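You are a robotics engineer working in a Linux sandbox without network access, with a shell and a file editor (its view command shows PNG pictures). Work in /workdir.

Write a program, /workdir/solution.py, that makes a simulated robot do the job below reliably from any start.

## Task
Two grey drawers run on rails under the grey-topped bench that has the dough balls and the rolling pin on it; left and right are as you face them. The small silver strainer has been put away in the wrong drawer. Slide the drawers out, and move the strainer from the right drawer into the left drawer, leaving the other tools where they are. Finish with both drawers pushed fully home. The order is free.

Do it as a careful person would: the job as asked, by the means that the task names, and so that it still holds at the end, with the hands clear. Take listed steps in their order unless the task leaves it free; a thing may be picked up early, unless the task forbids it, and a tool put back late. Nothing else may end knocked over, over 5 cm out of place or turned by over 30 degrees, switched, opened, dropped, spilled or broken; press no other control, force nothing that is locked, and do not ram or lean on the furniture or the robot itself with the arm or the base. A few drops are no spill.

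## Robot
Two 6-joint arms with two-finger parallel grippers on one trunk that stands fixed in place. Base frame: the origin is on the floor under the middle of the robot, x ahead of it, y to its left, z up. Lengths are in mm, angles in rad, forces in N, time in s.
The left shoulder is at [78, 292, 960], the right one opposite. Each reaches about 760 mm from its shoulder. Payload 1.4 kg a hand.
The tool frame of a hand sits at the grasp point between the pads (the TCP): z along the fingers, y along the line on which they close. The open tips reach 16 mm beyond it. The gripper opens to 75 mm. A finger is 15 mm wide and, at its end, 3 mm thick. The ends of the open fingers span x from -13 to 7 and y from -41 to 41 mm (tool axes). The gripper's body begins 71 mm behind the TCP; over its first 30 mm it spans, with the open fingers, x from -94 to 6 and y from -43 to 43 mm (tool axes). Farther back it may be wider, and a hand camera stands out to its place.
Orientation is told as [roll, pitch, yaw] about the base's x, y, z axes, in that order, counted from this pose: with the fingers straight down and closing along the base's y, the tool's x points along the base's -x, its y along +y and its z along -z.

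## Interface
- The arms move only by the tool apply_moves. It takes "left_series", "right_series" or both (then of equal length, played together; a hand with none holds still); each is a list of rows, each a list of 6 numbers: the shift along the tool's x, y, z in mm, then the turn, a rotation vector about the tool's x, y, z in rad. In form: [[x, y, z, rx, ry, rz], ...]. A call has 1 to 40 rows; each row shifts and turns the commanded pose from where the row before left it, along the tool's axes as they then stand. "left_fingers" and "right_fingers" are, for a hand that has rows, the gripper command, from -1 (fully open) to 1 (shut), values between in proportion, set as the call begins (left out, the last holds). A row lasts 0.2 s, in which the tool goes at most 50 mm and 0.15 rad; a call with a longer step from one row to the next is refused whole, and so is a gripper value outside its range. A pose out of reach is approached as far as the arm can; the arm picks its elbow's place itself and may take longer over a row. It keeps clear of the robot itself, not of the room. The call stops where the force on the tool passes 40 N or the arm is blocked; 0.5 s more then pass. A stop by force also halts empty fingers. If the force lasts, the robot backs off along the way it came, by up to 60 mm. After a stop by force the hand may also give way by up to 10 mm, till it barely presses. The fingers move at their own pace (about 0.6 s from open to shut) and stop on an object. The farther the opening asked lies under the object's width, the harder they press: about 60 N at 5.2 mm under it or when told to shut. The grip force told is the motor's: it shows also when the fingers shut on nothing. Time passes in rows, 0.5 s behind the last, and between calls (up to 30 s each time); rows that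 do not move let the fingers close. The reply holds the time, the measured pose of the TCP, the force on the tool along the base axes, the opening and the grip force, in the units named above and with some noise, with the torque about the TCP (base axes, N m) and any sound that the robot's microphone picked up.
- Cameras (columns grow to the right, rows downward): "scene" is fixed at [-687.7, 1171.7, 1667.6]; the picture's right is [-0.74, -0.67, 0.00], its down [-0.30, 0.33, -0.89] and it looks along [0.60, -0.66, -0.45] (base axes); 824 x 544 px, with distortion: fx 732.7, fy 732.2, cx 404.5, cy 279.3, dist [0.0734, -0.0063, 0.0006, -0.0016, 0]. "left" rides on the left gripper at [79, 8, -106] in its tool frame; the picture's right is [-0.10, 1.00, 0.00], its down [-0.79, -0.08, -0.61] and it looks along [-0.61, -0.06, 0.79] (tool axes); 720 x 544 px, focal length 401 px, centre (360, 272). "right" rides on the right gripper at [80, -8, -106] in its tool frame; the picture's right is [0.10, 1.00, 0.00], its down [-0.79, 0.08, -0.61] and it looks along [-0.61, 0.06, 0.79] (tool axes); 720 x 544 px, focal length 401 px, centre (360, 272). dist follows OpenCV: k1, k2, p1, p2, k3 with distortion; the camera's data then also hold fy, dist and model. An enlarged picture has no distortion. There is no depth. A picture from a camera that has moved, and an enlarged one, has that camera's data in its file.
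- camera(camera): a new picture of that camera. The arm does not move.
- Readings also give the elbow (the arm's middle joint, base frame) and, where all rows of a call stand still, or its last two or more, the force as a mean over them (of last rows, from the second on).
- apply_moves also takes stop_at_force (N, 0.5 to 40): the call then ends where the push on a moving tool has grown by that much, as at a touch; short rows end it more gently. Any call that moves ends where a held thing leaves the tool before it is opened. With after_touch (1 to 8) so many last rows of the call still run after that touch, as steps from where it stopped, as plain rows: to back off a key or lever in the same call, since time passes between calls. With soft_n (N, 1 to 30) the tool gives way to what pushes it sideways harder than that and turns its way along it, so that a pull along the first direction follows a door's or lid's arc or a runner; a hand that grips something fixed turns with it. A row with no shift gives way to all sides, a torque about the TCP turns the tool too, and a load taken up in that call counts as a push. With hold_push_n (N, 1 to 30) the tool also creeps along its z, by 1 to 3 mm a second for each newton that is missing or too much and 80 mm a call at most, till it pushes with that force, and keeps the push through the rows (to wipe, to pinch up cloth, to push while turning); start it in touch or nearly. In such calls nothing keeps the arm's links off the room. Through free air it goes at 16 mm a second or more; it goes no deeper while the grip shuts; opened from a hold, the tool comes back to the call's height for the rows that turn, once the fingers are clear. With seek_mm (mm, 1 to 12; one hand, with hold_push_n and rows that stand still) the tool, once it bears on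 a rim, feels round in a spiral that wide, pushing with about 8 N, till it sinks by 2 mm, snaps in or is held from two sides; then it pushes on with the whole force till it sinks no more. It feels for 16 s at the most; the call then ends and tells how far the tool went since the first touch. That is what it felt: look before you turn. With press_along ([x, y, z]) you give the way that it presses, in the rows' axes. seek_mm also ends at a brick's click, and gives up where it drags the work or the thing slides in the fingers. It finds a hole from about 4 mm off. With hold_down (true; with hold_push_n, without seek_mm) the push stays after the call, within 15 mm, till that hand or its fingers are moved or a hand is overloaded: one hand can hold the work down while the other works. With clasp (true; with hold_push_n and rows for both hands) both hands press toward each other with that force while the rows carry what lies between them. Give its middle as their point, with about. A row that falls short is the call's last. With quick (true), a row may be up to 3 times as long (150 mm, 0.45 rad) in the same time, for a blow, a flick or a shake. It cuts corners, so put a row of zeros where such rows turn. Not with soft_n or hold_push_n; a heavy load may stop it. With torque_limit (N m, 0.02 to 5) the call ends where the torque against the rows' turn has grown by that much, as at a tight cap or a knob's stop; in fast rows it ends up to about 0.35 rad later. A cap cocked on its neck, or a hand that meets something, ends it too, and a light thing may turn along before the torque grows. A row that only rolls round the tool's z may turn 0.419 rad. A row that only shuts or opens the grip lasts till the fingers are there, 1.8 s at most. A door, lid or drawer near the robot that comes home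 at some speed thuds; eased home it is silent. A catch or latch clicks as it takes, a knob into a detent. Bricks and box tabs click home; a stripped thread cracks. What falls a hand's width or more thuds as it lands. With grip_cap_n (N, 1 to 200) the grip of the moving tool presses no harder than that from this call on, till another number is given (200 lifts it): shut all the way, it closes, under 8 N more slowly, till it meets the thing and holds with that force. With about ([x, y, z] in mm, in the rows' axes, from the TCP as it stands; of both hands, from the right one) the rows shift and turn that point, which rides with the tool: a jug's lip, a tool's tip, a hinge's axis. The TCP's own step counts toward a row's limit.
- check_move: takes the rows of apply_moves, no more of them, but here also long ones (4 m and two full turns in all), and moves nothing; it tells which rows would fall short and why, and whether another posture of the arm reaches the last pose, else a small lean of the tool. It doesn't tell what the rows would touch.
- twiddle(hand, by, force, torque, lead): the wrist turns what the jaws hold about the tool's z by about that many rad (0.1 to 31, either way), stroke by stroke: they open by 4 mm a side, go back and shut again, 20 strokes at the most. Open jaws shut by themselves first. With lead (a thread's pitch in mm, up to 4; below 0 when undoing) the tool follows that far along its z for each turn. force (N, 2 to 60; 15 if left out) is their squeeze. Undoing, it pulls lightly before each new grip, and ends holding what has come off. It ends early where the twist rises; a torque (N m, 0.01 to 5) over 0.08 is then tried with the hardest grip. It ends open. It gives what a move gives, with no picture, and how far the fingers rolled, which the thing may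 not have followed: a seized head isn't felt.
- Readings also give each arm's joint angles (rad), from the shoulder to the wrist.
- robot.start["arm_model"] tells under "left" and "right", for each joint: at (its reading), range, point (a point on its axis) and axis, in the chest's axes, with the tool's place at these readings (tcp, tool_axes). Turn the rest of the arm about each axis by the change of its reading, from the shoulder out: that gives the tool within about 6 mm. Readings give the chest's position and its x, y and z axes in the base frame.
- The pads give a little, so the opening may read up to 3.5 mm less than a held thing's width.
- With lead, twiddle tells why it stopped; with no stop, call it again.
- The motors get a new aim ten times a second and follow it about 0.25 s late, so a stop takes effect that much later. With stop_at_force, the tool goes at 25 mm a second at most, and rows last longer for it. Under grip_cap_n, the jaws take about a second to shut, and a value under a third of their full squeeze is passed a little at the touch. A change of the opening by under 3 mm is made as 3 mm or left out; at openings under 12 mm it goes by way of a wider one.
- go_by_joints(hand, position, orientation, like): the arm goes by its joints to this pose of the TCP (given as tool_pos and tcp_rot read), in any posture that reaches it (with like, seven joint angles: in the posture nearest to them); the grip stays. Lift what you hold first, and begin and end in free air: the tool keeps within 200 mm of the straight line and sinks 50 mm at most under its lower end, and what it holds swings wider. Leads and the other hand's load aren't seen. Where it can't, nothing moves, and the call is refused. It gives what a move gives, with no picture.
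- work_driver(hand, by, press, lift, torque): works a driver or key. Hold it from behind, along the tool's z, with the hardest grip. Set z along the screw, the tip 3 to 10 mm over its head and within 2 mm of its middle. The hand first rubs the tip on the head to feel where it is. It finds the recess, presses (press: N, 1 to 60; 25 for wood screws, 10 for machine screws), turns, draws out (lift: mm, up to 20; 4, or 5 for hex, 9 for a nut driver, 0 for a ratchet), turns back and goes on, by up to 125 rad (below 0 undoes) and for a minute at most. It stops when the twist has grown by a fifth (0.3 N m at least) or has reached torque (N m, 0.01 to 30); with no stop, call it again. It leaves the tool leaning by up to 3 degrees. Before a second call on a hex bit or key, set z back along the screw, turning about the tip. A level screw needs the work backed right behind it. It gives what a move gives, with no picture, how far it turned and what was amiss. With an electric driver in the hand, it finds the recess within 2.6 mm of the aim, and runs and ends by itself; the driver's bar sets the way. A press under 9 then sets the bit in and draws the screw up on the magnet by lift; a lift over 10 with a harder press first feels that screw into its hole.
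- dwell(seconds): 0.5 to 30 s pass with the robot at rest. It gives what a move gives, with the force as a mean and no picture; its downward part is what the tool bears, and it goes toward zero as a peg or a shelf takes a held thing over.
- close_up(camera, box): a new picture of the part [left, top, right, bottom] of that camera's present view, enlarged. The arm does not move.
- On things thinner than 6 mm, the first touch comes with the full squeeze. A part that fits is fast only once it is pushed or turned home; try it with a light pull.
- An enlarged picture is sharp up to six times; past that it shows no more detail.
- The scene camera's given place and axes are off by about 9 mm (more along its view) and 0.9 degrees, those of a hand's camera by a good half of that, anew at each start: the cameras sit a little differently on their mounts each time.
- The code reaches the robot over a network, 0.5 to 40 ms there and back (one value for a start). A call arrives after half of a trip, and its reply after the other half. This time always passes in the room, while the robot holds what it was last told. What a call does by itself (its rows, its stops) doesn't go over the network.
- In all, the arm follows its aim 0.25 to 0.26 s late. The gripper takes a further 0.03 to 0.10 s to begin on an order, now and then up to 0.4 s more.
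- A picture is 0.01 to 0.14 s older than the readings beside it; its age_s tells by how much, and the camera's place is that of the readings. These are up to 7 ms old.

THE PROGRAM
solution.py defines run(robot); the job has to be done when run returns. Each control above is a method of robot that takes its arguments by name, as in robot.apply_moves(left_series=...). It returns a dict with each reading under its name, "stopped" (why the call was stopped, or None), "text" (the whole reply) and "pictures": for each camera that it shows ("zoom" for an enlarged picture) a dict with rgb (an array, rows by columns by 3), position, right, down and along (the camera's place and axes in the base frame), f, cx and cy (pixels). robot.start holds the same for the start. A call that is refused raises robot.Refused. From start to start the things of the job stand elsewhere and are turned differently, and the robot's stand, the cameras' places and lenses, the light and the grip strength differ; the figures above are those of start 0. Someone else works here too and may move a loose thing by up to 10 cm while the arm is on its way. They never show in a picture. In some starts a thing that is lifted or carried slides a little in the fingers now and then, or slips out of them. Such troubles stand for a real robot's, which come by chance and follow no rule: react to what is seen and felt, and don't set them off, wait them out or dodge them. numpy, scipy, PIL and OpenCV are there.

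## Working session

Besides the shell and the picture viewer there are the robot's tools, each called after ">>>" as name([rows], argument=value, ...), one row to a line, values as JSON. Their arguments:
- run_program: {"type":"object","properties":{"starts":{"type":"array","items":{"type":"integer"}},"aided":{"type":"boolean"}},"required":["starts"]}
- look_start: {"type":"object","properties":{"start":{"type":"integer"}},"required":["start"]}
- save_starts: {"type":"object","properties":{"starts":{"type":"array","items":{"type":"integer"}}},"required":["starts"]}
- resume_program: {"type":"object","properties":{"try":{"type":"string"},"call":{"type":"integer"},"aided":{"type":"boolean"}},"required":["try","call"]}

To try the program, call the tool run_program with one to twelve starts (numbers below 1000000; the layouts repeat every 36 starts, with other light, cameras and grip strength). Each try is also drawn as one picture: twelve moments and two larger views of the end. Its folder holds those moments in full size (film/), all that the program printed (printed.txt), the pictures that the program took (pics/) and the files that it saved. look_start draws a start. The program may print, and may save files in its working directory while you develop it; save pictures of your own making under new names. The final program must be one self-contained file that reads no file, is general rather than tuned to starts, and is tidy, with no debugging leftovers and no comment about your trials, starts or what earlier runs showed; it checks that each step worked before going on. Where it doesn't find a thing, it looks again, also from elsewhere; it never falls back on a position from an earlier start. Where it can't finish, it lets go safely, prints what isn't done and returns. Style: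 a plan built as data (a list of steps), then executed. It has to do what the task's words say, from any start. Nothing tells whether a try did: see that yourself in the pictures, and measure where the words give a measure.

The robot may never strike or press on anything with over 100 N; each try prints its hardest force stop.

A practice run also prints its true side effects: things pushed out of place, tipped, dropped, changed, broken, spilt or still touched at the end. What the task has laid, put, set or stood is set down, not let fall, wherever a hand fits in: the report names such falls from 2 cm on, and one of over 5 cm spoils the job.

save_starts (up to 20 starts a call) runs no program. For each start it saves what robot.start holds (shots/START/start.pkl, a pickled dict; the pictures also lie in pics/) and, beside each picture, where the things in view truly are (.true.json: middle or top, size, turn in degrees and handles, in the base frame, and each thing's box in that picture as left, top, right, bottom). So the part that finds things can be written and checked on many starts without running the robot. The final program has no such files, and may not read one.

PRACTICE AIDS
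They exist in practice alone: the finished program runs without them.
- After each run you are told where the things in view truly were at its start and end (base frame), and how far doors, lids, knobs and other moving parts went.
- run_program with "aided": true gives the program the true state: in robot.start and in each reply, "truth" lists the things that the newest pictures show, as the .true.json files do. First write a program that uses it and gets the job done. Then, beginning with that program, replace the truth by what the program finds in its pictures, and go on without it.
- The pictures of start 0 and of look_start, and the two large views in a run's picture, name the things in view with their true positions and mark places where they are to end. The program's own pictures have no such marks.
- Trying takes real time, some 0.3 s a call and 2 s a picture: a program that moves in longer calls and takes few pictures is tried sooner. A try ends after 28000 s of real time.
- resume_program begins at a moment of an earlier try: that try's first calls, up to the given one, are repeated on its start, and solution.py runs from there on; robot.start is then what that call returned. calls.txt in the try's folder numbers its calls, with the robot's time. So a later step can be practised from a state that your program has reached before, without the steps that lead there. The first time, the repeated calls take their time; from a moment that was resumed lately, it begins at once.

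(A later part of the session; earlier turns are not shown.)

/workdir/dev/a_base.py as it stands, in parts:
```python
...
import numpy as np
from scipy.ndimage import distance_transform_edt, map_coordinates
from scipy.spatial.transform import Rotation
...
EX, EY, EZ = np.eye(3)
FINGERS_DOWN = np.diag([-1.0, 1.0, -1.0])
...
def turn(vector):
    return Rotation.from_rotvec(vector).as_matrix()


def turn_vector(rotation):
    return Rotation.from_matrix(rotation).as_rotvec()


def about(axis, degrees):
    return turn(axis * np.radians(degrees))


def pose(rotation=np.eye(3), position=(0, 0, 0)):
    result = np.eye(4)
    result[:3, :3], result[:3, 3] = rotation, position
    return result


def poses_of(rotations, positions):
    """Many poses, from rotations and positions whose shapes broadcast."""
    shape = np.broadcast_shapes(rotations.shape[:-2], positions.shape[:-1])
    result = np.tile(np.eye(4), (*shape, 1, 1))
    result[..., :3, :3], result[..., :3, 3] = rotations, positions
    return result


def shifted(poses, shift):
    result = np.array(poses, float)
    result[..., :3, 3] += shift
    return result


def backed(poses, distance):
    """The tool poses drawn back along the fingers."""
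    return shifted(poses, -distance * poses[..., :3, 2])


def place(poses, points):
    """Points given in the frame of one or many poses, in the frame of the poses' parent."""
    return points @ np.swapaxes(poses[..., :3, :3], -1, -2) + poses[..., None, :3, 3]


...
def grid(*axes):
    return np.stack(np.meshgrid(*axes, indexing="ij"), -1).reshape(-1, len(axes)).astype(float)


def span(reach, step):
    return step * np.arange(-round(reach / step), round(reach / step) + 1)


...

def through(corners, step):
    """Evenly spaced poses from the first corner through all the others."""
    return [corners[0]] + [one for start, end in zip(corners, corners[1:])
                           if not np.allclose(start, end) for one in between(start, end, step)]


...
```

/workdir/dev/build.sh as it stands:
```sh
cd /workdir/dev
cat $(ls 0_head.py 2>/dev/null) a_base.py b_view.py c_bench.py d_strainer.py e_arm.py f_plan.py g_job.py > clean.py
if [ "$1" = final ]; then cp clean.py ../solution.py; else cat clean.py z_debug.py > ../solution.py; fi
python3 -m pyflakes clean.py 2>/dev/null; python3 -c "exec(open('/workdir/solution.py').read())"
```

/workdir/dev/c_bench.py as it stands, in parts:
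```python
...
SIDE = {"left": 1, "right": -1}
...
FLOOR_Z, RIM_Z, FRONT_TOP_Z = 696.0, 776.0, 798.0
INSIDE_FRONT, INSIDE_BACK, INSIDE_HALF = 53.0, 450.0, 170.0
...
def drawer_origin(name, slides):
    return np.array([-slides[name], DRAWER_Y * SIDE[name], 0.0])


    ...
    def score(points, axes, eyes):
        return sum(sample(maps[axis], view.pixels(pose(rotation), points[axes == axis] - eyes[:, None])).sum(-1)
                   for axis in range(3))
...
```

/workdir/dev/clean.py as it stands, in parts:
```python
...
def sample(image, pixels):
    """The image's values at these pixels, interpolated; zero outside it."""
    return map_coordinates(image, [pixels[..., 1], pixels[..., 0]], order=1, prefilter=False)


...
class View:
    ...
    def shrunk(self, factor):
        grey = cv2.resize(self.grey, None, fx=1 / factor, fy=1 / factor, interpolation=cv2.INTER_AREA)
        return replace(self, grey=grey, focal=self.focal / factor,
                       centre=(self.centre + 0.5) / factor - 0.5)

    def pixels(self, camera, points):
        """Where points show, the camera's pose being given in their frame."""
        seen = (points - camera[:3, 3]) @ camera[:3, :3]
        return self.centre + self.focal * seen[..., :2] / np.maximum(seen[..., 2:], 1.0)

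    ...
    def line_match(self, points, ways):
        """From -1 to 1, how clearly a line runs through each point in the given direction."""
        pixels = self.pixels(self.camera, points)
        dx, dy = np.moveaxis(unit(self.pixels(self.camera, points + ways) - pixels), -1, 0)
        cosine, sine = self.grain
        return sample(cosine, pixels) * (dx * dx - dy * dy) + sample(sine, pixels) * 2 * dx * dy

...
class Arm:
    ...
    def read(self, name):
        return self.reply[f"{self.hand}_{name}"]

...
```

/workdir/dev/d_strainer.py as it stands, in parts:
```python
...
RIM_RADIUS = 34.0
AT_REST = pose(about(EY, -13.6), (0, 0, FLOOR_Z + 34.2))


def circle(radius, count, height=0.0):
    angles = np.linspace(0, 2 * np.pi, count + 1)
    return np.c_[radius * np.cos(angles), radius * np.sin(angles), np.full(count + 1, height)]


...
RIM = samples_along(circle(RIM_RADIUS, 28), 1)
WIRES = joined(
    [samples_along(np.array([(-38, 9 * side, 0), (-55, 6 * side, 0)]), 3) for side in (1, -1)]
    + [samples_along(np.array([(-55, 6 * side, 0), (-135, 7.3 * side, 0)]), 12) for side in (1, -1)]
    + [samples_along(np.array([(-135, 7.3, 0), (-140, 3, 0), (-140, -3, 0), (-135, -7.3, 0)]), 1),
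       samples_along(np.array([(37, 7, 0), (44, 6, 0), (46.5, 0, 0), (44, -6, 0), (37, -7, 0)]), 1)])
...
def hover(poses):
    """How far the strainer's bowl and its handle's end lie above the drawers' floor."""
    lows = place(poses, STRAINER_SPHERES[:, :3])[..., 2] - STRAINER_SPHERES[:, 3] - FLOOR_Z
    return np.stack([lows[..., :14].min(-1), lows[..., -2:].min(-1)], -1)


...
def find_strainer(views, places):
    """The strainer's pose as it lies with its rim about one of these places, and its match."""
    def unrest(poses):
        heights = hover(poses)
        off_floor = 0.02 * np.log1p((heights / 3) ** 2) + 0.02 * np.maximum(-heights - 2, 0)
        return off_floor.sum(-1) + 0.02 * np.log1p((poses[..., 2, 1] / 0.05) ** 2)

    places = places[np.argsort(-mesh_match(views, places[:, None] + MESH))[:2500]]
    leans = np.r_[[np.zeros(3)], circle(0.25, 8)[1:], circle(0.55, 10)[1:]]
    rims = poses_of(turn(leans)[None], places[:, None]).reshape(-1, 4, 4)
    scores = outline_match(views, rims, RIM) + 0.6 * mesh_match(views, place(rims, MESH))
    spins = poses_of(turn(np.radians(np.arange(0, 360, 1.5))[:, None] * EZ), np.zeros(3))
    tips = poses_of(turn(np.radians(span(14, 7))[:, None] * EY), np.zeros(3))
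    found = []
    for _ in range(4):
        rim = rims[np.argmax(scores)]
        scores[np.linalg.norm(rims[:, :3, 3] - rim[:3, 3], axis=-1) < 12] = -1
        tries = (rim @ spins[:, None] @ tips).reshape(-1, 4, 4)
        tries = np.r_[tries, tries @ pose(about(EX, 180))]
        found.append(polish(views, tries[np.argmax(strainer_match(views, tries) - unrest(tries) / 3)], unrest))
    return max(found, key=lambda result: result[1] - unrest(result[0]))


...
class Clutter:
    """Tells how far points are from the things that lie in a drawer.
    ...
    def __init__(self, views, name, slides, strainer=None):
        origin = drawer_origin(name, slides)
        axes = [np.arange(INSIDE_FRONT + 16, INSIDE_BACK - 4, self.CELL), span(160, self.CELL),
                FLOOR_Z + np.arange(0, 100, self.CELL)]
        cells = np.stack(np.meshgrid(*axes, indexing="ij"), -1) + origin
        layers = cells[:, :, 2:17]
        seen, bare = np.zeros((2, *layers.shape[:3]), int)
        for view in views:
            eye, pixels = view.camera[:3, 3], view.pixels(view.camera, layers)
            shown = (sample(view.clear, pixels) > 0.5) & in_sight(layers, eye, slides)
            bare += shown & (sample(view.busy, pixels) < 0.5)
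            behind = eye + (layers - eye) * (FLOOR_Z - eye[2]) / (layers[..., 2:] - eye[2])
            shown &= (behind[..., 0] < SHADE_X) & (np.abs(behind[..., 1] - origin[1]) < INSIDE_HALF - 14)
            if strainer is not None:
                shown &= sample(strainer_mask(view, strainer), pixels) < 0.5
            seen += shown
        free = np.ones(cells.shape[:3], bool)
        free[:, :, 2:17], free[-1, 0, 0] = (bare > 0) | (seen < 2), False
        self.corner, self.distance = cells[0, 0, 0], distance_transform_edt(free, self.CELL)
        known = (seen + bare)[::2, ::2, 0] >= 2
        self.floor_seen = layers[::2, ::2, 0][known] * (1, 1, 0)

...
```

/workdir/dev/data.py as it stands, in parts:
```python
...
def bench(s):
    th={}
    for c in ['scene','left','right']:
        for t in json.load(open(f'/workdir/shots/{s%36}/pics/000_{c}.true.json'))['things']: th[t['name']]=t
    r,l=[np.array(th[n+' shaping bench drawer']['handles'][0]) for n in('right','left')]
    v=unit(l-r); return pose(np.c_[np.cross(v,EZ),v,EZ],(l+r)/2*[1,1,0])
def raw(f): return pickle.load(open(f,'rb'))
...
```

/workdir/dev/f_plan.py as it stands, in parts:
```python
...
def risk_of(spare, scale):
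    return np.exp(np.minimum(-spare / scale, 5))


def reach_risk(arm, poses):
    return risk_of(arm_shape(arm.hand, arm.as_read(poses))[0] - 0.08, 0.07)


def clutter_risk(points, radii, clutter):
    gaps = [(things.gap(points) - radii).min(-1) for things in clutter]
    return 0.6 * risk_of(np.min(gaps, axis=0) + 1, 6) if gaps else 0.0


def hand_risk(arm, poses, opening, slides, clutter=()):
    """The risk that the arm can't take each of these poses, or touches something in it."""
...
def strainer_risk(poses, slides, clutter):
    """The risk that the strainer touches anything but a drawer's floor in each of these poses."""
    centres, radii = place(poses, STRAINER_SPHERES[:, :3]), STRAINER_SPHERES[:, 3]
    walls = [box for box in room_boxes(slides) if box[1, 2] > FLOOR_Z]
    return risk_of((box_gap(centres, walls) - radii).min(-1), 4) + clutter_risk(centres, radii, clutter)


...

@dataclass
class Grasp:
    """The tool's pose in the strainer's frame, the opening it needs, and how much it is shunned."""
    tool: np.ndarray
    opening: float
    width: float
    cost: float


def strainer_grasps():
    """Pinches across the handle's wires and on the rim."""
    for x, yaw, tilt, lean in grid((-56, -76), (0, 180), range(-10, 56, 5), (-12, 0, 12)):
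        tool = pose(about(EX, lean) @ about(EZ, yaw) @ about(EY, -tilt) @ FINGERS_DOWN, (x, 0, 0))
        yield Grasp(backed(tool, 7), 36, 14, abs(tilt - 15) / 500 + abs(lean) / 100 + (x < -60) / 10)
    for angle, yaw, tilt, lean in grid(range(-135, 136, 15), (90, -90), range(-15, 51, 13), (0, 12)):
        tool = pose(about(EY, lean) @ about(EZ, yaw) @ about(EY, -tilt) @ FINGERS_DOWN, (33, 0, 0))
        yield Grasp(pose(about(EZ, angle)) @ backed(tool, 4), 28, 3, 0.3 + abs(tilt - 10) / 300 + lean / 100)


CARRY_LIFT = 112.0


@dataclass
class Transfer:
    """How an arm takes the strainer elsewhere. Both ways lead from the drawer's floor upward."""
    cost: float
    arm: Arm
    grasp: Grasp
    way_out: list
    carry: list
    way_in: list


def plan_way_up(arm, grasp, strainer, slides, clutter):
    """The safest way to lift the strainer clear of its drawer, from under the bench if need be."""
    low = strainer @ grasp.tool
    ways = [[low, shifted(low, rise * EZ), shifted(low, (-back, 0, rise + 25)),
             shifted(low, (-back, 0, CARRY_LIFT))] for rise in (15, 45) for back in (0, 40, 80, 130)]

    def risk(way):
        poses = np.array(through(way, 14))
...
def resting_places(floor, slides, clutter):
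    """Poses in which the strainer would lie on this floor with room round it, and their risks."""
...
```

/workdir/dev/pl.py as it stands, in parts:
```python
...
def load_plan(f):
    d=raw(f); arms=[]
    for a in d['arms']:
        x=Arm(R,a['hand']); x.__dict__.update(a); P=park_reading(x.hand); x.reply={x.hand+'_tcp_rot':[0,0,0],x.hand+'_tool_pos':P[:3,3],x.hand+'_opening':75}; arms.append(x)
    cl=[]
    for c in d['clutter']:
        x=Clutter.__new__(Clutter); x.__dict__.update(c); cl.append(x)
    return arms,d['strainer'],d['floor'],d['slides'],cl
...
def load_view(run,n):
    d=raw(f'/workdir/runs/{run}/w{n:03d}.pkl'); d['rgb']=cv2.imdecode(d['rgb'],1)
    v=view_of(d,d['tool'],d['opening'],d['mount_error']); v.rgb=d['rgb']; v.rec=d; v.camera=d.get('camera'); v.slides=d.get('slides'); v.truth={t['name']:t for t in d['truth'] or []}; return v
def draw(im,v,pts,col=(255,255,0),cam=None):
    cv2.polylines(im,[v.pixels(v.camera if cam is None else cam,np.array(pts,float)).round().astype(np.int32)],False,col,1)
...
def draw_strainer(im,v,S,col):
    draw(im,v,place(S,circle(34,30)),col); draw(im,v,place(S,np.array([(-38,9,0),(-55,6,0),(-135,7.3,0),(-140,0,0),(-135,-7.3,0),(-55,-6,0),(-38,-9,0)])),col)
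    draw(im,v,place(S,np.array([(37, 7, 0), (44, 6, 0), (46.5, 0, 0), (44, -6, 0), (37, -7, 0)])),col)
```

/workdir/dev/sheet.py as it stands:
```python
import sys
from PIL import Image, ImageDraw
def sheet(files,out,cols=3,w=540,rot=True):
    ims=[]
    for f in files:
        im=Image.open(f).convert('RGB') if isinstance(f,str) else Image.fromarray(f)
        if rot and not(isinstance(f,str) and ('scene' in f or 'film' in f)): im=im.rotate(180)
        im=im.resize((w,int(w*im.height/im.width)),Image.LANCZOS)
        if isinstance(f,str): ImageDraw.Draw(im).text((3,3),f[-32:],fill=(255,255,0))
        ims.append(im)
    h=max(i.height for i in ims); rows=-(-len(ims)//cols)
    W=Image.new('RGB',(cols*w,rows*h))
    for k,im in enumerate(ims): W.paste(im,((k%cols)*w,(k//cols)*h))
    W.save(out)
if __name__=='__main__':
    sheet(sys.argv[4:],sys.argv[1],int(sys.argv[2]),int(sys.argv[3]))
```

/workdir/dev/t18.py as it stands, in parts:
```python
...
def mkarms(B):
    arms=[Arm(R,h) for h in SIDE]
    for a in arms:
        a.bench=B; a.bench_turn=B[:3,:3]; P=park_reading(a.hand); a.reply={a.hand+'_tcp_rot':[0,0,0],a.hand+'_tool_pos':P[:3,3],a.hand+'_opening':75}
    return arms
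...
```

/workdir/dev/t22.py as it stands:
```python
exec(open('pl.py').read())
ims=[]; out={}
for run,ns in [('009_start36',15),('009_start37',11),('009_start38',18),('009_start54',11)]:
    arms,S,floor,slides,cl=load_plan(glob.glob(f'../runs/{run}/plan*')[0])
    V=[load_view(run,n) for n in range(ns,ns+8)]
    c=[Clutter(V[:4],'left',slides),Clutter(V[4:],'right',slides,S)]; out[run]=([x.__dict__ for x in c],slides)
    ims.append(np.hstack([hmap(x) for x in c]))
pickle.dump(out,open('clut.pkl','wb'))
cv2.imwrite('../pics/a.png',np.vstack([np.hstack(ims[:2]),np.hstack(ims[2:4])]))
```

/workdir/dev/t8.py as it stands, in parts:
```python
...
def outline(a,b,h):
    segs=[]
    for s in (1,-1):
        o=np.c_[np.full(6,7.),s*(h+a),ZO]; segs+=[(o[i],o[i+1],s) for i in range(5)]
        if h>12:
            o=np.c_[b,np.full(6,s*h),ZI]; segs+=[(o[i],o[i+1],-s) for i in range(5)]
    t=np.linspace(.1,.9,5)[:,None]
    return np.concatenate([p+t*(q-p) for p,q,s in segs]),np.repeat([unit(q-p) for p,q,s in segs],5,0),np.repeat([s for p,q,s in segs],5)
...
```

View /workdir/pics/a.png

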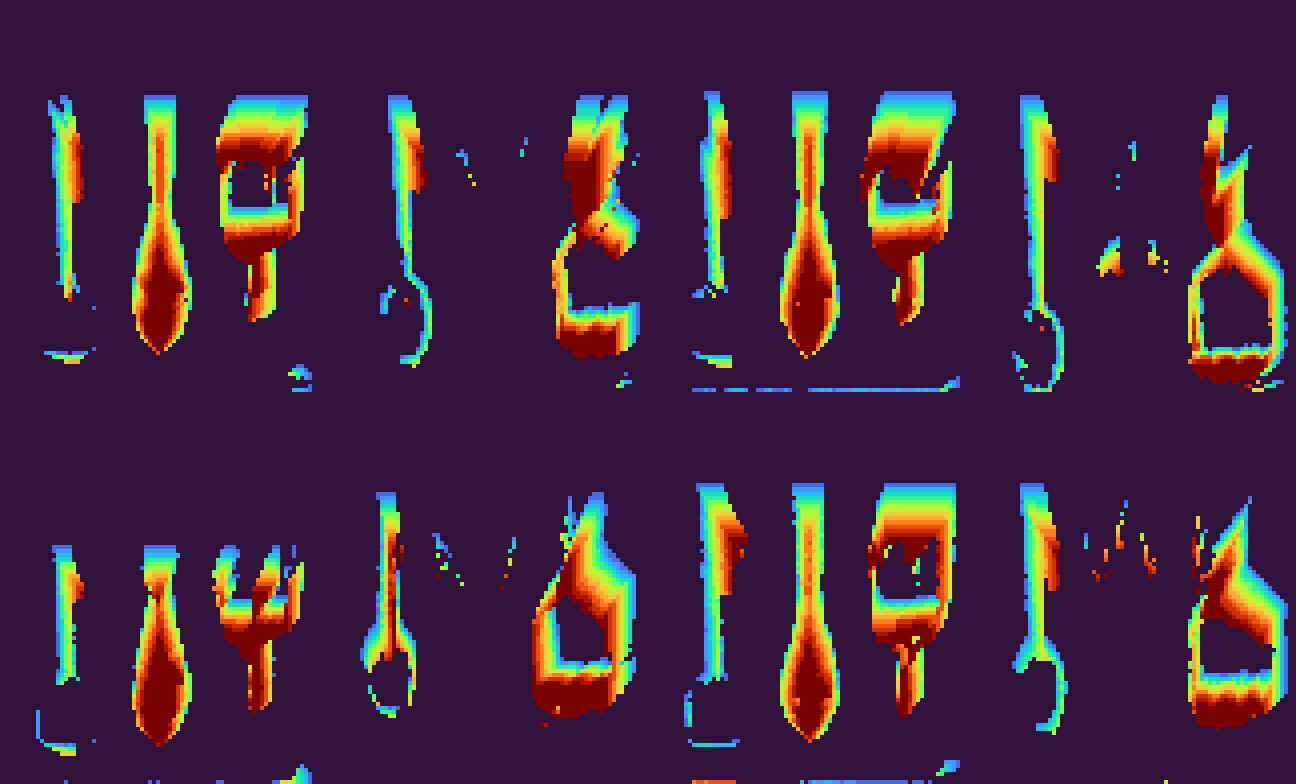

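```bash
cd /workdir/dev && python3 - <<'EOF'
s=open('d_strainer.py').read()
s=s.replace('''        free = np.ones(cells.shape[:3], bool)
        free[:, :, 2:17], free[-1, 0, 0] = (bare > 0) | (seen < 2), False
''','''        lumps = label((bare == 0) & (seen >= 2))[0]
        free = np.ones(cells.shape[:3], bool)
        free[:, :, 2:17] = (lumps == 0) | (np.bincount(lumps.ravel())[lumps] < 50)
        free[-1, 0, 0] = False
''')
s=s.replace('''AT_REST = pose(about(EY, -13.6), (0, 0, FLOOR_Z + 34.2))
''','''AT_REST = pose(about(EY, -13.6), (0, 0, FLOOR_Z + 34.2))
''')
open('d_strainer.py','w').write(s)
s=open('a_base.py').read()
s=s.replace('distance_transform_edt, map_coordinates','distance_transform_edt, label, map_coordinates').replace('\n\n\n\ndef through','\n\n\ndef through')
open('a_base.py','w').write(s)
s=open('f_plan.py').read()
s=s[:s.index('@dataclass\nclass Grasp')]+'''@dataclass
class Grasp:
    """The tool's pose in the strainer's frame, the width it shuts on, and how much it is shunned."""
    tool: np.ndarray
    width: float
    cost: float

    @property
    def opening(self):
        return self.width + 23


def strainer_grasps():
    """Pinches across the handle's wires, and pinches on the rim, in which the strainer may swing."""
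    for x, yaw, tilt, lean in grid((-56, -74), (0, 180), range(-10, 56, 5), span(24, 8)):
        tool = pose(about(EX, lean) @ about(EZ, yaw) @ about(EY, -tilt) @ FINGERS_DOWN, (x, 0, 0))
        yield Grasp(backed(tool, 7), 14, abs(tilt - 15) / 500 + (lean / 35) ** 2 + 0.1 * (x < -60))
    for angle, side, yaw, tilt, lean in grid(range(50, 131, 20), (1, -1), (90, -90), range(-15, 51, 13), (0, 12)):
        tool = pose(about(EY, lean) @ about(EZ, yaw) @ about(EY, -tilt) @ FINGERS_DOWN, (33, 0, 0))
        yield Grasp(pose(about(EZ, angle * side)) @ backed(tool, 4), 4, 1.3 + abs(tilt - 10) / 300)


CARRY_LIFT = 112.0


@dataclass
class Transfer:
    """How an arm takes the strainer elsewhere. Both ways lead from a drawer's floor upward."""
    cost: float
    arm: Arm
    grasp: Grasp
    way_out: list
    carry: list
    way_in: list


def plan_way_up(arm, grasp, strainer, slides, clutter):
    """The safest way to lift the strainer clear of its drawer, from under the bench if need be."""
    low, lift = strainer @ grasp.tool, CARRY_LIFT - min(max(hover(strainer).min(), 0), 50)
    ways = [[low, shifted(low, rise * EZ), shifted(low, (-back, 0, min(rise + 25, lift))),
             shifted(low, (-back, 0, lift))] for rise in (15, 45) for back in (0, 25, 50, 85, 130)]

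    def risk(way):
        poses = np.array(through(way, 14))
        held = strainer_risk(poses[2:] @ np.linalg.inv(grasp.tool), slides, clutter)
        return hand_risk(arm, poses, grasp.opening, slides, clutter).max() + held.max() / 2 + len(poses) / 300
    return min(((risk(way), way) for way in ways), key=lambda option: option[0])


def plan_carry(arm, grasp, start, end, slides):
    """The safer of the two ways to turn the hand while it crosses from one drawer to the other."""
    yaw = turn_vector(end[:3, :3] @ start[:3, :3].T)[2]
    ways = [[pose(turn(angle / 2 * EZ) @ start[:3, :3], (start[:3, 3] + end[:3, 3]) / 2 - back * EX), end]
            for angle in (yaw, yaw - 2 * np.pi * np.sign(yaw)) for back in (0, 60)]

    def risk(way):
        poses = np.array(through([start, *way], 25))
        held = strainer_risk(poses @ np.linalg.inv(grasp.tool), slides, ())
        return hand_risk(arm, poses, grasp.width, slides).max() + held.max() + len(poses) / 1000
    return min(((risk(way), way) for way in ways), key=lambda option: option[0])


def set_downs(floor, upright, slides, clutter):
    """Poses in which the strainer, level or a little tilted, touches this floor with room round
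    it, and their risks."""
    rest = AT_REST if upright else FACE_DOWN
    poses = poses_of(turn(np.radians(np.arange(0, 360, 10))[:, None] * EZ)[None], floor[:, None]) @ rest
    poses = poses.reshape(-1, 4, 4)
    ends = place(poses, np.array([(-141.0, 0, 0)]))[:, 0]
    middle = (floor.max(0) + floor.min(0)) / 2
    poses = poses[(np.abs(ends[:, 1] - middle[1]) < INSIDE_HALF) & (ends[:, 0] > floor[:, 0].min() - 20)]
    poses = poses[np.argsort(clutter_risk(poses[:, None, :3, 3] - 10 * EZ, 24, clutter))[:len(poses) // 2]]
    risks = strainer_risk(poses, slides, clutter)
    best = np.argsort(risks)[:900]
    tilts = grid(span(20, 10), (0, 10) if upright else (0,), (0,))
    poses = poses[best, None] @ poses_of(turn(np.radians(tilts)), np.zeros(3))
    poses = shifted(poses, (hover(rest).min() - hover(poses).min(-1))[..., None] * EZ)
    return poses.reshape(-1, 4, 4), (risks[best, None] + (tilts ** 2).sum(-1) / 2500).ravel()


def plan_transfer(arms, strainer, floor, slides, clutter):
    """The arm, grasp and resting place that take the strainer over with the least risk."""
    upright = strainer[2, 2] > 0
    grasps = [grasp if upright else replace(grasp, tool=OVERTURN @ grasp.tool)
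              for grasp in strainer_grasps() if upright or grasp.width > 10]
    tools = np.array([grasp.tool for grasp in grasps])
    places, place_risks = set_downs(floor, upright, slides, clutter)
    options = []
    for arm in arms:
        costs = hand_risk(arm, strainer @ tools, 34, slides, clutter) + [grasp.cost for grasp in grasps]
        for index in np.argsort(costs)[:min(260, (costs < costs.min() + 2.5).sum())]:
            grasp = grasps[index]
            lows = places @ grasp.tool
            risks = place_risks + risk_of(0.45 - np.abs(lows[:, 2, 1]), 0.02)
            near = np.argsort(risks + reach_risk(arm, lows))[:100]
            risks = risks[near] + hand_risk(arm, lows[near], grasp.width + 14, slides, clutter)
            options += [(costs[index] + risks[k], risks[k], arm, grasp, near[k]) for k in np.argsort(risks)[:1]]
    transfers = []
    for _, _, arm, grasp, index in sorted(options, key=lambda option: option[0])[:40]:
        out_risk, way_out = plan_way_up(arm, grasp, strainer, slides, clutter)
        in_risk, way_in = plan_way_up(arm, replace(grasp, width=grasp.width - 9), places[index], slides, clutter)
        carry_risk, carry = plan_carry(arm, grasp, way_out[-1], way_in[-1], slides)
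        cost = grasp.cost + place_risks[index] + out_risk + in_risk + carry_risk / 2
        transfers.append(Transfer(cost, arm, grasp, way_out, carry, way_in))
    return min(transfers, key=lambda transfer: transfer.cost)
'''
open('f_plan.py','w').write(s)
s=open('d_strainer.py').read()
s=s.replace('''AT_REST = pose(about(EY, -13.6), (0, 0, FLOOR_Z + 34.2))
''','''AT_REST = pose(about(EY, -13.6), (0, 0, FLOOR_Z + 34.2))
OVERTURN = pose(about(EX, 180))
FACE_DOWN = shifted(OVERTURN, (FLOOR_Z + 3) * EZ)
''').replace("tries @ pose(about(EX, 180))","tries @ OVERTURN")
open('d_strainer.py','w').write(s)
EOF
sh build.sh; OMP_NUM_THREADS=1 python3 t22.py
cat > t25.py <<'EOF'
exec(open('pl.py').read()); exec(open('t18.py').read().split("if __name__")[0].split('\n',1)[1])
OFF={0:(105,-4,1),1:(51,0,0),2:(96,7,1),3:(152,44,0),4:(-2,6,1),5:(35,4,1),6:(30,10,1),7:(100,48,0),8:(92,4,1),9:(124,0,0),10:(122,1,0),11:(118,0,0),12:(70,16,1),13:(103,1,0),14:(55,0,0),15:(120,25,0),16:(-2,55,1),17:(60,0,0),18:(47,5,1),19:(54,0,0),20:(112,8,1),22:(82,29,0),24:(82,19,0),26:(57,0,0),27:(59,0,0),28:(82,42,0),29:(110,0,0),30:(76,43,0)}
C,sl0=raw('clut.pkl')['009_start36']
def scene(s):
    B=bench(s); x=round(B[0,3]); sl={'left':{522:285,581:258,582:258}.get(x,318),'right':280 if x==522 else 318}
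    cl=[]
    for c,n in zip(C,SIDE):
        k=Clutter.__new__(Clutter); k.__dict__.update(c); d=(sl0[n]-sl[n])*EX; k.corner=k.corner+d; k.floor_seen=k.floor_seen+d; k.floor_seen=k.floor_seen[k.floor_seen[:,0]<30]; cl.append(k)
    u,v,r=OFF[s]; S=pose(about(EZ,3 if r else 182),drawer_origin('right',sl)+(168+u,v,0))@pose(position=(45.6,0,0))@AT_REST
    return mkarms(B),S,cl[0].floor_seen,sl,cl
if __name__=='__main__':
  for s in map(int,sys.argv[1:]):
    arms,S,floor,slides,cl=scene(s); t0=time.time()
    t=plan_transfer(arms,S,floor,slides,cl); g=t.grasp; a=t.arm; P=t.way_in[0]@np.linalg.inv(g.tool); parts=[]
    for way,op in((t.way_out,g.opening),(t.way_in,g.width+14),([t.way_out[-1],*t.carry],g.width)):
        p=np.array(through(way,14)); q=p[2:]@np.linalg.inv(g.tool)
        parts.append('%.1f/%.1f/%.1f S%.1f'%(reach_risk(a,p).max(),hand_risk(a,p,op,slides).max(),hand_risk(a,p,op,slides,cl).max(),strainer_risk(q,slides,cl).max()))
    print(s,a.bench[:2,3].round(),a.hand[0],g.width,'%.2f'%t.cost,g.tool[0,3].round(),(g.tool[:3,2]*10).round(),(P[:2,3]-drawer_origin('left',slides)[:2]).round(),yaw(P),(P[2,:2]*57).round(),' | '.join(parts),'%.0fs'%(time.time()-t0),flush=True)
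EOF
(OMP_NUM_THREADS=1 python3 t25.py 0 1 2 3 4 5 6 7 8 9 10 11 12 13 > o1.txt &  OMP_NUM_THREADS=1 python3 t25.py 14 15 16 17 18 19 20 22 24 26 27 28 29 30 > o2.txt; wait); cat o1.txt o2.txt
```

```text
0 [572.  50.] l 14 2.71 -59.0 [ 4. -2. -9.] [101. -56.] -80 [4. 0.] 0.0/0.3/0.4 S0.0 | 0.0/0.4/1.8 S0.2 | 0.0/0.0/0.0 S0.0 4s
1 [622.   0.] r 4 2.05 22.0 [-3.  3. -9.] [ 101. -112.] -80 [13. -0.] 0.0/0.0/0.0 S0.0 | 0.1/0.1/0.1 S0.2 | 0.1/0.1/0.1 S0.0 3s
2 [582. 369.] l 14 1.42 -59.0 [ 4. -1. -9.] [ 101. -112.] -90 [ 4. -0.] 0.2/0.4/0.4 S0.0 | 0.0/0.2/0.3 S0.5 | 0.0/0.0/0.0 S0.0 3s
3 [572.  50.] l 4 3.04 14.0 [-7.  3. -6.] [125.  96.] -160 [13. -0.] 0.1/0.2/0.2 S1.4 | 0.0/0.2/0.2 S0.4 | 0.0/0.0/0.0 S0.0 3s
4 [522.  50.] l 4 1.95 -20.0 [-2. -4. -9.] [117.  96.] 150 [13. 10.] 0.0/0.1/0.2 S0.0 | 0.0/0.0/0.1 S0.2 | 0.0/0.0/0.0 S0.0 4s
5 [622. 100.] l 4 1.99 -22.0 [  2.  -1. -10.] [117.  96.] 150 [4. 0.] 0.0/0.1/0.1 S0.0 | 0.0/0.0/0.2 S0.2 | 0.0/0.0/0.0 S0.0 3s
6 [572.   0.] r 4 1.95 -2.0 [ 6.  0. -8.] [101.  88.] 80 [13.  0.] 0.0/0.1/0.1 S0.0 | 0.0/0.0/0.2 S0.1 | 0.0/0.0/0.0 S0.1 4s
7 [622.  50.] l 4 2.11 2.0 [-6.  2. -8.] [117.  72.] 170 [ 13. -10.] 0.1/0.1/0.3 S0.2 | 0.0/0.0/0.1 S0.1 | 0.0/0.0/0.0 S0.0 4s
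8 [622.  50.] l 14 3.13 -59.0 [ 4. -2. -9.] [101. -56.] -80 [4. 0.] 0.4/0.7/0.8 S0.0 | 0.0/0.4/1.8 S0.2 | 0.0/0.0/0.0 S0.0 4s
9 [622.   0.] r 4 2.08 2.0 [-6.  0. -8.] [101. -64.] -80 [13. 10.] 0.0/0.0/0.1 S0.0 | 0.2/0.2/0.2 S0.1 | 0.2/0.2/0.2 S0.0 3s
10 [622.   0.] r 4 2.06 2.0 [-6.  0. -8.] [101. -64.] -80 [13. 10.] 0.0/0.0/0.0 S0.0 | 0.2/0.2/0.2 S0.1 | 0.2/0.2/0.2 S0.0 3s
11 [622.   0.] r 4 2.05 2.0 [-6.  0. -8.] [101. -64.] -80 [13. 10.] 0.0/0.0/0.0 S0.0 | 0.2/0.2/0.2 S0.1 | 0.2/0.2/0.2 S0.0 3s
12 [522. 100.] l 14 1.19 -58.0 [ 3.  1. -9.] [101. 112.] 81 [ 4. 10.] 0.1/0.4/0.4 S0.2 | 0.0/0.1/0.3 S0.2 | 0.0/0.0/0.0 S0.0 3s
13 [572.   0.] r 4 1.79 2.0 [-6.  0. -8.] [101. -64.] -80 [13. 10.] 0.0/0.0/0.0 S0.0 | 0.0/0.0/0.1 S0.1 | 0.0/0.0/0.0 S0.0 3s
14 [522.  50.] l 4 1.68 13.0 [-4.  0. -9.] [117.  72.] 170 [13.  0.] 0.0/0.0/0.1 S0.0 | 0.0/0.0/0.1 S0.1 | 0.0/0.0/0.0 S0.0 3s
15 [622. 100.] l 4 2.18 14.0 [-6. -0. -8.] [117.  80.] 160 [ 13. -10.] 0.3/0.3/0.5 S0.0 | 0.0/0.0/0.0 S0.2 | 0.0/0.0/0.0 S0.0 3s
16 [522.  50.] l 14 1.58 -56.0 [  0.   0. -10.] [109. 104.] 81 [ 4. 10.] 0.1/0.7/0.8 S0.5 | 0.0/0.1/0.1 S0.2 | 0.1/0.1/0.1 S0.0 4s
17 [572.   0.] r 14 1.46 -52.0 [-6.  0. -8.] [ 101. -104.] -90 [ 13. -10.] 0.0/0.1/0.1 S0.0 | 0.3/0.3/0.4 S0.6 | 0.3/0.3/0.3 S0.0 3s
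18 [672. -50.] r 4 2.09 -2.0 [ 6.  0. -8.] [109.  80.] 80 [ 13. -10.] 0.0/0.0/0.0 S0.0 | 0.1/0.1/0.2 S0.3 | 0.1/0.1/0.1 S0.0 3s
19 [622.   0.] r 4 2.05 22.0 [-3.  3. -9.] [ 101. -112.] -80 [13. -0.] 0.0/0.0/0.0 S0.0 | 0.1/0.1/0.1 S0.2 | 0.1/0.1/0.1 S0.0 4s
20 [672. -50.] r 14 4.80 -60.0 [ 5.  0. -9.] [109.  72.] 80 [13. 10.] 0.0/0.6/0.6 S0.1 | 0.1/1.4/3.7 S0.3 | 0.1/0.1/0.1 S0.0 5s
22 [572.  50.] l 4 2.00 13.0 [-4.  0. -9.] [117.  72.] 170 [13.  0.] 0.1/0.1/0.4 S0.0 | 0.0/0.0/0.1 S0.1 | 0.0/0.0/0.0 S0.0 4s
24 [572.   0.] r 4 1.92 13.0 [-4.  1. -9.] [101. -56.] -80 [4. 0.] 0.0/0.0/0.0 S0.0 | 0.0/0.0/0.2 S0.2 | 0.0/0.0/0.0 S0.0 3s
26 [522.  50.] l 4 1.68 13.0 [-4.  0. -9.] [117.  72.] 170 [13.  0.] 0.0/0.0/0.1 S0.0 | 0.0/0.0/0.1 S0.1 | 0.0/0.0/0.0 S0.0 3s
27 [522.  50.] l 4 1.69 13.0 [-4.  0. -9.] [117.  72.] 170 [13.  0.] 0.0/0.0/0.1 S0.0 | 0.0/0.0/0.1 S0.1 | 0.0/0.0/0.0 S0.0 3s
28 [622.  50.] r 4 2.55 2.0 [-4. -2. -9.] [109. -56.] 180 [ 4. -0.] 0.0/0.1/0.1 S0.1 | 0.1/0.1/0.2 S0.6 | 0.1/0.1/0.1 S0.0 4s
29 [622.  50.] r 4 2.17 14.0 [-6. -2. -8.] [109. -64.] -170 [ 13. -19.] 0.0/0.0/0.0 S0.0 | 0.0/0.2/0.2 S0.2 | 0.0/0.0/0.0 S0.0 3s
30 [572.  50.] l 4 1.87 13.0 [-4.  0. -9.] [117.  72.] 170 [13.  0.] 0.1/0.1/0.2 S0.1 | 0.0/0.0/0.1 S0.1 | 0.1/0.1/0.1 S0.0 4s
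```

```bash
cd /workdir/dev && python3 - <<'EOF'
s=open('f_plan.py').read()
s=s[:s.index('def set_downs')]+'''def resting_places(floor, rest, slides, clutter):
    """Diverse poses in which the strainer would lie on this floor with room round it, and their
    risks."""
    yaws = turn(np.radians(np.arange(0, 360, 10))[:, None] * EZ)
    poses = (poses_of(yaws[None], floor[:, None]) @ rest).reshape(-1, 4, 4)
    ends = place(poses, np.array([(-141.0, 0, 0)]))[:, 0]
    middle = (floor.max(0) + floor.min(0)) / 2
    poses = poses[(np.abs(ends[:, 1] - middle[1]) < INSIDE_HALF) & (ends[:, 0] > floor[:, 0].min() - 30)]
    poses = poses[np.argsort(clutter_risk(poses[:, None, :3, 3] - 10 * EZ, 24, clutter))[:len(poses) // 2]]
    risks = strainer_risk(poses, slides, clutter)
    order = np.argsort(risks)
    kinds = np.c_[poses[order, :2, 3] // 24, poses[order, :2, 0].round(2)]
    best = order[np.sort(np.unique(kinds, axis=0, return_index=True)[1])[:700]]
    return poses[best], risks[best]


def set_downs(places):
    """For each resting place, poses in which the strainer touches the floor there, level or a
    little tilted; and how much each tilt is shunned."""
    tilts = grid(span(20, 10), (0, 10), (0,))
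    poses = places[:, None] @ poses_of(turn(np.radians(tilts)), np.zeros(3))
    return shifted(poses, -hover(poses).min(-1)[..., None] * EZ), (tilts ** 2).sum(-1) / 2500


def plan_transfer(arms, strainer, floor, slides, clutter):
    """The arm, grasp and resting place that take the strainer over with the least risk."""
    upright = strainer[2, 2] > 0
    grasps = [grasp if upright else replace(grasp, tool=OVERTURN @ grasp.tool)
              for grasp in strainer_grasps() if upright or grasp.width > 10]
    tools = np.array([grasp.tool for grasp in grasps])
    places, place_risks = resting_places(floor, AT_REST if upright else FACE_DOWN, slides, clutter)
    places, tilt_risks = set_downs(places)
    place_risks = place_risks[:, None] + tilt_risks
    options = []
    for arm in arms:
        costs = hand_risk(arm, strainer @ tools, 34, slides, clutter) + [grasp.cost for grasp in grasps]
        for index in np.argsort(costs)[:min(260, (costs < costs.min() + 2.5).sum())]:
            grasp, lows = grasps[index], places @ tools[index]
            risks = place_risks + reach_risk(arm, lows) + risk_of(0.45 - np.abs(lows[..., 2, 1]), 0.02)
            spots = np.argsort(risks.min(1))[:250]
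            near = spots, risks[spots].argmin(1)
            risks = place_risks[near] + hand_risk(arm, lows[near], grasp.release, slides, clutter)
            options += [(costs[index] + risks[k], arm, grasp, (near[0][k], near[1][k]))
                        for k in np.argsort(risks)[:2]]
    transfers = []
    for _, arm, grasp, index in sorted(options, key=lambda option: option[0])[:40]:
        out_risk, way_out = plan_way_up(arm, grasp, grasp.opening, strainer, slides, clutter)
        in_risk, way_in = plan_way_up(arm, grasp, grasp.release, places[index], slides, clutter)
        carry_risk, carry = plan_carry(arm, grasp, way_out[-1], way_in[-1], slides)
        cost = grasp.cost + place_risks[index] + out_risk + in_risk + carry_risk / 2
        transfers.append(Transfer(cost, arm, grasp, way_out, carry, way_in))
    return min(transfers, key=lambda transfer: transfer.cost)
'''
s=s.replace('''        return self.width + 23
''','''        return self.width + 23

    @property
    def release(self):
        return self.width + 12
''')
s=s.replace("def plan_way_up(arm, grasp, strainer,","def plan_way_up(arm, grasp, opening, strainer,").replace("hand_risk(arm, poses, grasp.opening, slides, clutter).max()","hand_risk(arm, poses, opening, slides, clutter).max()")
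open('f_plan.py','w').write(s)
EOF
sh build.sh
(OMP_NUM_THREADS=1 python3 t25.py 0 1 2 3 4 5 6 7 8 9 10 11 12 13 > o1.txt &  OMP_NUM_THREADS=1 python3 t25.py 14 15 16 17 18 19 20 22 24 26 27 28 29 30 > o2.txt; wait); cat o1.txt o2.txt
```

```text
0 [572.  50.] l 14 1.93 -58.0 [ 3. -3. -9.] [ 101. -112.] -90 [13.  0.] 0.1/0.4/0.5 S0.0 | 0.0/0.2/0.6 S0.5 | 0.0/0.0/0.0 S0.0 4s
1 [622.   0.] r 14 2.04 -52.0 [-5.  0. -9.] [ 109. -112.] -90 [4. 0.] 0.0/0.3/0.3 S0.0 | 0.1/0.5/0.6 S0.8 | 0.1/0.1/0.1 S0.0 4s
2 [582. 369.] l 14 1.74 -59.0 [ 4. -1. -9.] [ 101. -112.] -90 [13. -0.] 0.2/0.4/0.4 S0.0 | 0.0/0.3/0.6 S0.5 | 0.0/0.0/0.0 S0.1 3s
3 [572.  50.] l 4 3.12 14.0 [-7.  3. -6.] [133. 120.] -170 [13.  0.] 0.1/0.2/0.2 S1.4 | 0.0/0.3/0.3 S0.3 | 0.0/0.0/0.0 S0.0 3s
4 [522.  50.] l 14 1.74 -75.0 [  2.   0. -10.] [205.  56.] -10 [13.  0.] 0.1/0.5/0.5 S0.0 | 0.0/0.3/0.4 S0.1 | 0.1/0.1/0.1 S0.0 4s
5 [622. 100.] l 4 2.09 -21.0 [ -0.  -3. -10.] [101. 104.] 150 [13.  0.] 0.0/0.2/0.2 S0.0 | 0.0/0.1/0.2 S0.2 | 0.0/0.0/0.0 S0.0 3s
6 [572.   0.] r 4 2.00 -2.0 [ 6.  0. -8.] [101.  80.] 80 [13.  0.] 0.0/0.1/0.1 S0.0 | 0.0/0.0/0.2 S0.1 | 0.0/0.0/0.0 S0.1 4s
7 [622.  50.] r 4 2.32 2.0 [-6. -2. -8.] [109. -56.] -170 [13. -0.] 0.0/0.0/0.0 S0.2 | 0.1/0.1/0.2 S0.2 | 0.1/0.1/0.1 S0.0 4s
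8 [622.  50.] l 14 2.35 -59.0 [ 4. -2. -9.] [309.  48.] 0 [13. -0.] 0.4/0.7/0.8 S0.0 | 0.0/0.3/0.6 S0.5 | 0.0/0.0/0.0 S0.0 4s
9 [622.   0.] r 4 2.08 2.0 [-6.  0. -8.] [101. -64.] -80 [13. 10.] 0.0/0.0/0.1 S0.0 | 0.2/0.2/0.2 S0.1 | 0.2/0.2/0.2 S0.0 3s
10 [622.   0.] r 4 2.06 2.0 [-6.  0. -8.] [101. -64.] -80 [13. 10.] 0.0/0.0/0.0 S0.0 | 0.2/0.2/0.2 S0.1 | 0.2/0.2/0.2 S0.0 3s
11 [622.   0.] r 4 2.05 2.0 [-6.  0. -8.] [101. -64.] -80 [13. 10.] 0.0/0.0/0.0 S0.0 | 0.2/0.2/0.2 S0.1 | 0.2/0.2/0.2 S0.0 3s
12 [522. 100.] l 14 1.64 -57.0 [  2.  -1. -10.] [ 101. -112.] -90 [13. -0.] 0.0/0.5/0.5 S0.1 | 0.0/0.2/0.4 S0.5 | 0.0/0.0/0.0 S0.0 3s
13 [572.   0.] r 4 1.90 2.0 [-6.  0. -8.] [101. -64.] -80 [13.  0.] 0.0/0.0/0.0 S0.0 | 0.1/0.1/0.1 S0.2 | 0.1/0.1/0.1 S0.0 3s
14 [522.  50.] l 14 1.62 -51.0 [-8.  1. -6.] [101. 112.] 80 [13. 10.] 0.0/0.5/0.5 S0.0 | 0.2/0.5/0.6 S0.1 | 0.2/0.2/0.2 S0.0 4s
15 [622. 100.] l 4 2.21 14.0 [-6. -0. -8.] [117.  80.] 160 [13. -0.] 0.3/0.3/0.5 S0.0 | 0.0/0.1/0.1 S0.1 | 0.0/0.0/0.0 S0.0 3s
16 [522.  50.] l 14 1.75 -55.0 [ -1.  -1. -10.] [ 101. -112.] -90 [13. -0.] 0.0/0.2/0.4 S0.5 | 0.0/0.2/0.4 S0.5 | 0.0/0.0/0.0 S0.0 4s
17 [572.   0.] r 14 1.49 -52.0 [-6. -1. -8.] [ 101. -112.] -90 [13. -0.] 0.0/0.2/0.2 S0.0 | 0.1/0.3/0.5 S0.5 | 0.1/0.1/0.1 S0.0 4s
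18 [672. -50.] r 4 2.09 -2.0 [ 6.  0. -8.] [109.  80.] 80 [ 13. -10.] 0.0/0.0/0.0 S0.0 | 0.1/0.1/0.2 S0.3 | 0.1/0.1/0.1 S0.0 3s
19 [622.   0.] r 4 2.05 22.0 [-3.  3. -9.] [ 101. -112.] -80 [13. -0.] 0.0/0.0/0.0 S0.0 | 0.1/0.1/0.1 S0.2 | 0.1/0.1/0.1 S0.0 4s
20 [672. -50.] r 14 2.89 -58.0 [  3.  -1. -10.] [109. -48.] 139 [  4. -10.] 0.0/0.3/0.3 S0.1 | 0.1/0.5/1.2 S0.7 | 0.1/0.1/0.1 S0.0 7s
22 [572.  50.] l 14 1.39 -50.0 [-8.  0. -6.] [213.  56.] 170 [13.  0.] 0.1/0.2/0.4 S0.0 | 0.0/0.1/0.3 S0.1 | 0.0/0.0/0.0 S0.0 4s
24 [572.   0.] r 4 1.93 13.0 [-4. -0. -9.] [101. -56.] -79 [ 4. 10.] 0.0/0.0/0.0 S0.0 | 0.0/0.0/0.2 S0.1 | 0.0/0.0/0.0 S0.0 4s
26 [522.  50.] l 14 1.47 -51.0 [-8.  1. -6.] [101. 112.] 80 [13. 10.] 0.0/0.3/0.3 S0.0 | 0.2/0.5/0.6 S0.1 | 0.2/0.2/0.2 S0.0 4s
27 [522.  50.] l 14 1.37 -51.0 [-8.  1. -6.] [101. 112.] 80 [13. 10.] 0.0/0.2/0.2 S0.0 | 0.2/0.5/0.6 S0.1 | 0.2/0.2/0.2 S0.0 4s
28 [622.  50.] r 4 2.38 13.0 [-4.  1. -9.] [ 101. -112.] -79 [ 4. 10.] 0.0/0.0/0.0 S0.1 | 0.0/0.1/0.4 S0.2 | 0.0/0.0/0.0 S0.0 3s
29 [622.  50.] r 4 2.27 2.0 [-6. -2. -8.] [109. -56.] -170 [13. -0.] 0.0/0.0/0.1 S0.0 | 0.1/0.1/0.2 S0.2 | 0.1/0.1/0.1 S0.0 3s
30 [572.  50.] l 14 1.64 -50.0 [-8.  0. -6.] [213.  56.] 170 [13.  0.] 0.0/0.1/0.6 S0.1 | 0.0/0.1/0.3 S0.1 | 0.0/0.0/0.0 S0.0 4s
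```

```bash
cd /workdir/dev && cat > t24.py <<'EOF'
exec(open('pl.py').read())
BOWL=np.r_[circle(26,8,-11)[1:],circle(17,6,-24)[1:]]
ROUND=np.r_[circle(42,10,-16)[1:],circle(28,8,-34)[1:],circle(34,8,9)[1:]]
def lines(views,poses,outline):
    points, ways = place(poses, outline[0]), outline[1] @ np.swapaxes(poses[..., :3, :3], -1, -2)
    m=np.maximum(np.min([v.line_match(points,ways) for v in views],0),0)
    return m.sum(-1)/(4+sample(views[0].clear,views[0].pixels(views[0].camera,points)).sum(-1))
def speck(views,points): return np.min([sample(v.speckle,v.pixels(v.camera,points)) for v in views],0).mean(-1)
def bowl_match(views,poses):
    return 0.35*lines(views,poses,RIM)+0.5*(speck(views,place(poses,BOWL))-speck(views,place(poses,ROUND)))
def close_match(views,poses): return bowl_match(views,poses)+0.35*lines(views,poses,WIRES)
def search(score,best,spread):
    random=np.random.default_rng(0); n=1500; spread=np.diag(spread)
    for _ in range(10):
        tries=best+random.normal(size=(n,len(best)))@spread; tries[0]=best; sc=score(tries)-0.008*(tries**2).sum(-1)
        top=tries[np.argsort(-sc)[:20]]; best=top[0]; spread=np.linalg.qr(np.r_[(top-top.mean(0))/np.sqrt(20),0.3*spread],'r'); n=400
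    return best
G=[]
for angle, yw, tilt, lean in grid(range(-135, 136, 15), (90, -90), range(-15, 51, 13), (0, 12)):
    tool = pose(about(EY, lean) @ about(EZ, yw) @ about(EY, -tilt) @ FINGERS_DOWN, (33, 0, 0))
    G.append(Grasp(pose(about(EZ, angle)) @ backed(tool, 4), 3, 0))
ims=[]
for run,ns,gp,gz in [('009_start36',(26,27,28),[-25,-21.6,3.2],[4.3,-4.3,-8]),('009_start37',(22,23,24),[33,7.2,3.6],[-2.9,3.4,-8.9]),('009_start54',(22,23,24),[-2.4,-33,3.2],[6,0,-8]),('009_start38',(29,30,31),[-11,31.9,3.1],[6.2,0,-7.8])]:
    arms,S,floor,slides,cl=load_plan(glob.glob(f'../runs/{run}/plan*')[0])
    c=[g for g in G if np.abs(g.tool[:3,3]-gp).max()<.15 and np.abs(g.tool[:3,2]*10-gz).max()<.15]
    V=[load_view(run,n) for n in ns]
    T=V[0].rec['guess']; g=min(c,key=lambda g:np.linalg.norm(turn_vector((np.linalg.inv(S@g.tool)@T)[:3,:3])))
    for v in V: v.camera=v.mount
    H=np.linalg.inv(g.tool)
    def build(p): return poses_of(turn(p[...,3:6]*[.14,.1,.1]),p[...,:3]*[4,1.5,4])@H@poses_of(turn(p[...,6:]*EZ*.35),np.zeros(3))
    for use in ((0,1),(0,1,2),(1,2)):
        v=V[use[-1]]; im=(255*(v.rgb/255)**.7).astype(np.uint8); t=time.time()
        W=[V[k].shrunk(2.5) for k in use]
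        p=search(lambda p:bowl_match(W,build(p)),np.zeros(7),[1]*6+[0])
        tries=p+grid((0,),(0,),span(.6,.3),span(.6,.3),span(.6,.3),(0,),span(2.5,.05))
        sc=close_match(W,build(tries))-0.008*(tries**2).sum(-1); p=tries[np.argmax(sc)]
        p=search(lambda p:close_match(W,build(p)),p,[.4]*6+[.15]); P=build(p)
        print(run,use,'%.2f %.2f'%(bowl_match(W,P),lines(W,P,WIRES)),p,np.degrees(turn_vector(H[:3,:3].T@P[:3,:3])),'%.1fs'%(time.time()-t))
        draw_strainer(im,v,P,(0,255,0)); draw(im,v,place(P,circle(18,20,-30)),(0,255,255)); ims.append(im)
sheet(ims,'../pics/a.png',3,560)
EOF
OMP_NUM_THREADS=1 python3 t24.py
```

```text
009_start36 (0, 1) 0.30 0.61 [-0.1 -0.3 -1.4  0.8  0.2 -1.1 -0.3] [-5.8  6.5 -5.5] 0.6s
009_start36 (0, 1, 2) 0.26 0.44 [-0.9 -0.5 -0.6  0.9  0.4  0.   0.1] [-2.5  5.8 -3.4] 0.8s
009_start36 (1, 2) 0.26 0.46 [-0.9 -0.3 -0.5  0.9  0.4 -0.   0.1] [-2.4  5.8 -3.2] 0.5s
009_start37 (0, 1) 0.22 0.43 [-0.2 -0.8 -0.4 -0.2 -0.1  0.8 -1.3] [ -1.9   2.8 -28.5] 0.5s
009_start37 (0, 1, 2) 0.27 0.02 [-0.3 -0.5 -0.4  0.2 -0.5  0.1 -0.3] [ 2.7 -0.3 -7.6] 0.8s
009_start37 (1, 2) 0.28 0.04 [-0.3 -0.3 -0.4  0.3 -0.4  0.3 -0.3] [ 2.4 -0.9 -8.2] 0.6s
009_start54 (0, 1) 0.25 0.40 [ 0.9  0.2 -0.2 -0.1  0.5 -0.4 -1.7] [ -1.5   2.6 -31.1] 0.5s
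009_start54 (0, 1, 2) 0.24 0.24 [ 0.2 -0.  -0.2  1.   0.1 -1.   0.3] [-9.6  1.2  6.1] 0.8s
009_start54 (1, 2) 0.34 0.58 [ 0.9 -1.2  1.2  0.5 -0.1  0.   0.2] [-3.5 -0.6  0.8] 0.6s
009_start38 (0, 1) 0.29 0.47 [-0.5  0.2 -0.1  0.9 -0.3  0.1 -2.4] [ -2.6  -5.7 -53.2] 0.6s
009_start38 (0, 1, 2) 0.29 0.21 [ 0.3 -0.1  0.3  0.6  0.3 -0.9  1.8] [-6.9  2.4 37.7] 0.8s
009_start38 (1, 2) 0.30 0.28 [ 0.3  0.3 -0.4  0.4  0.3 -0.5  1.9] [-4.1  2.1 39.2] 0.6s
```

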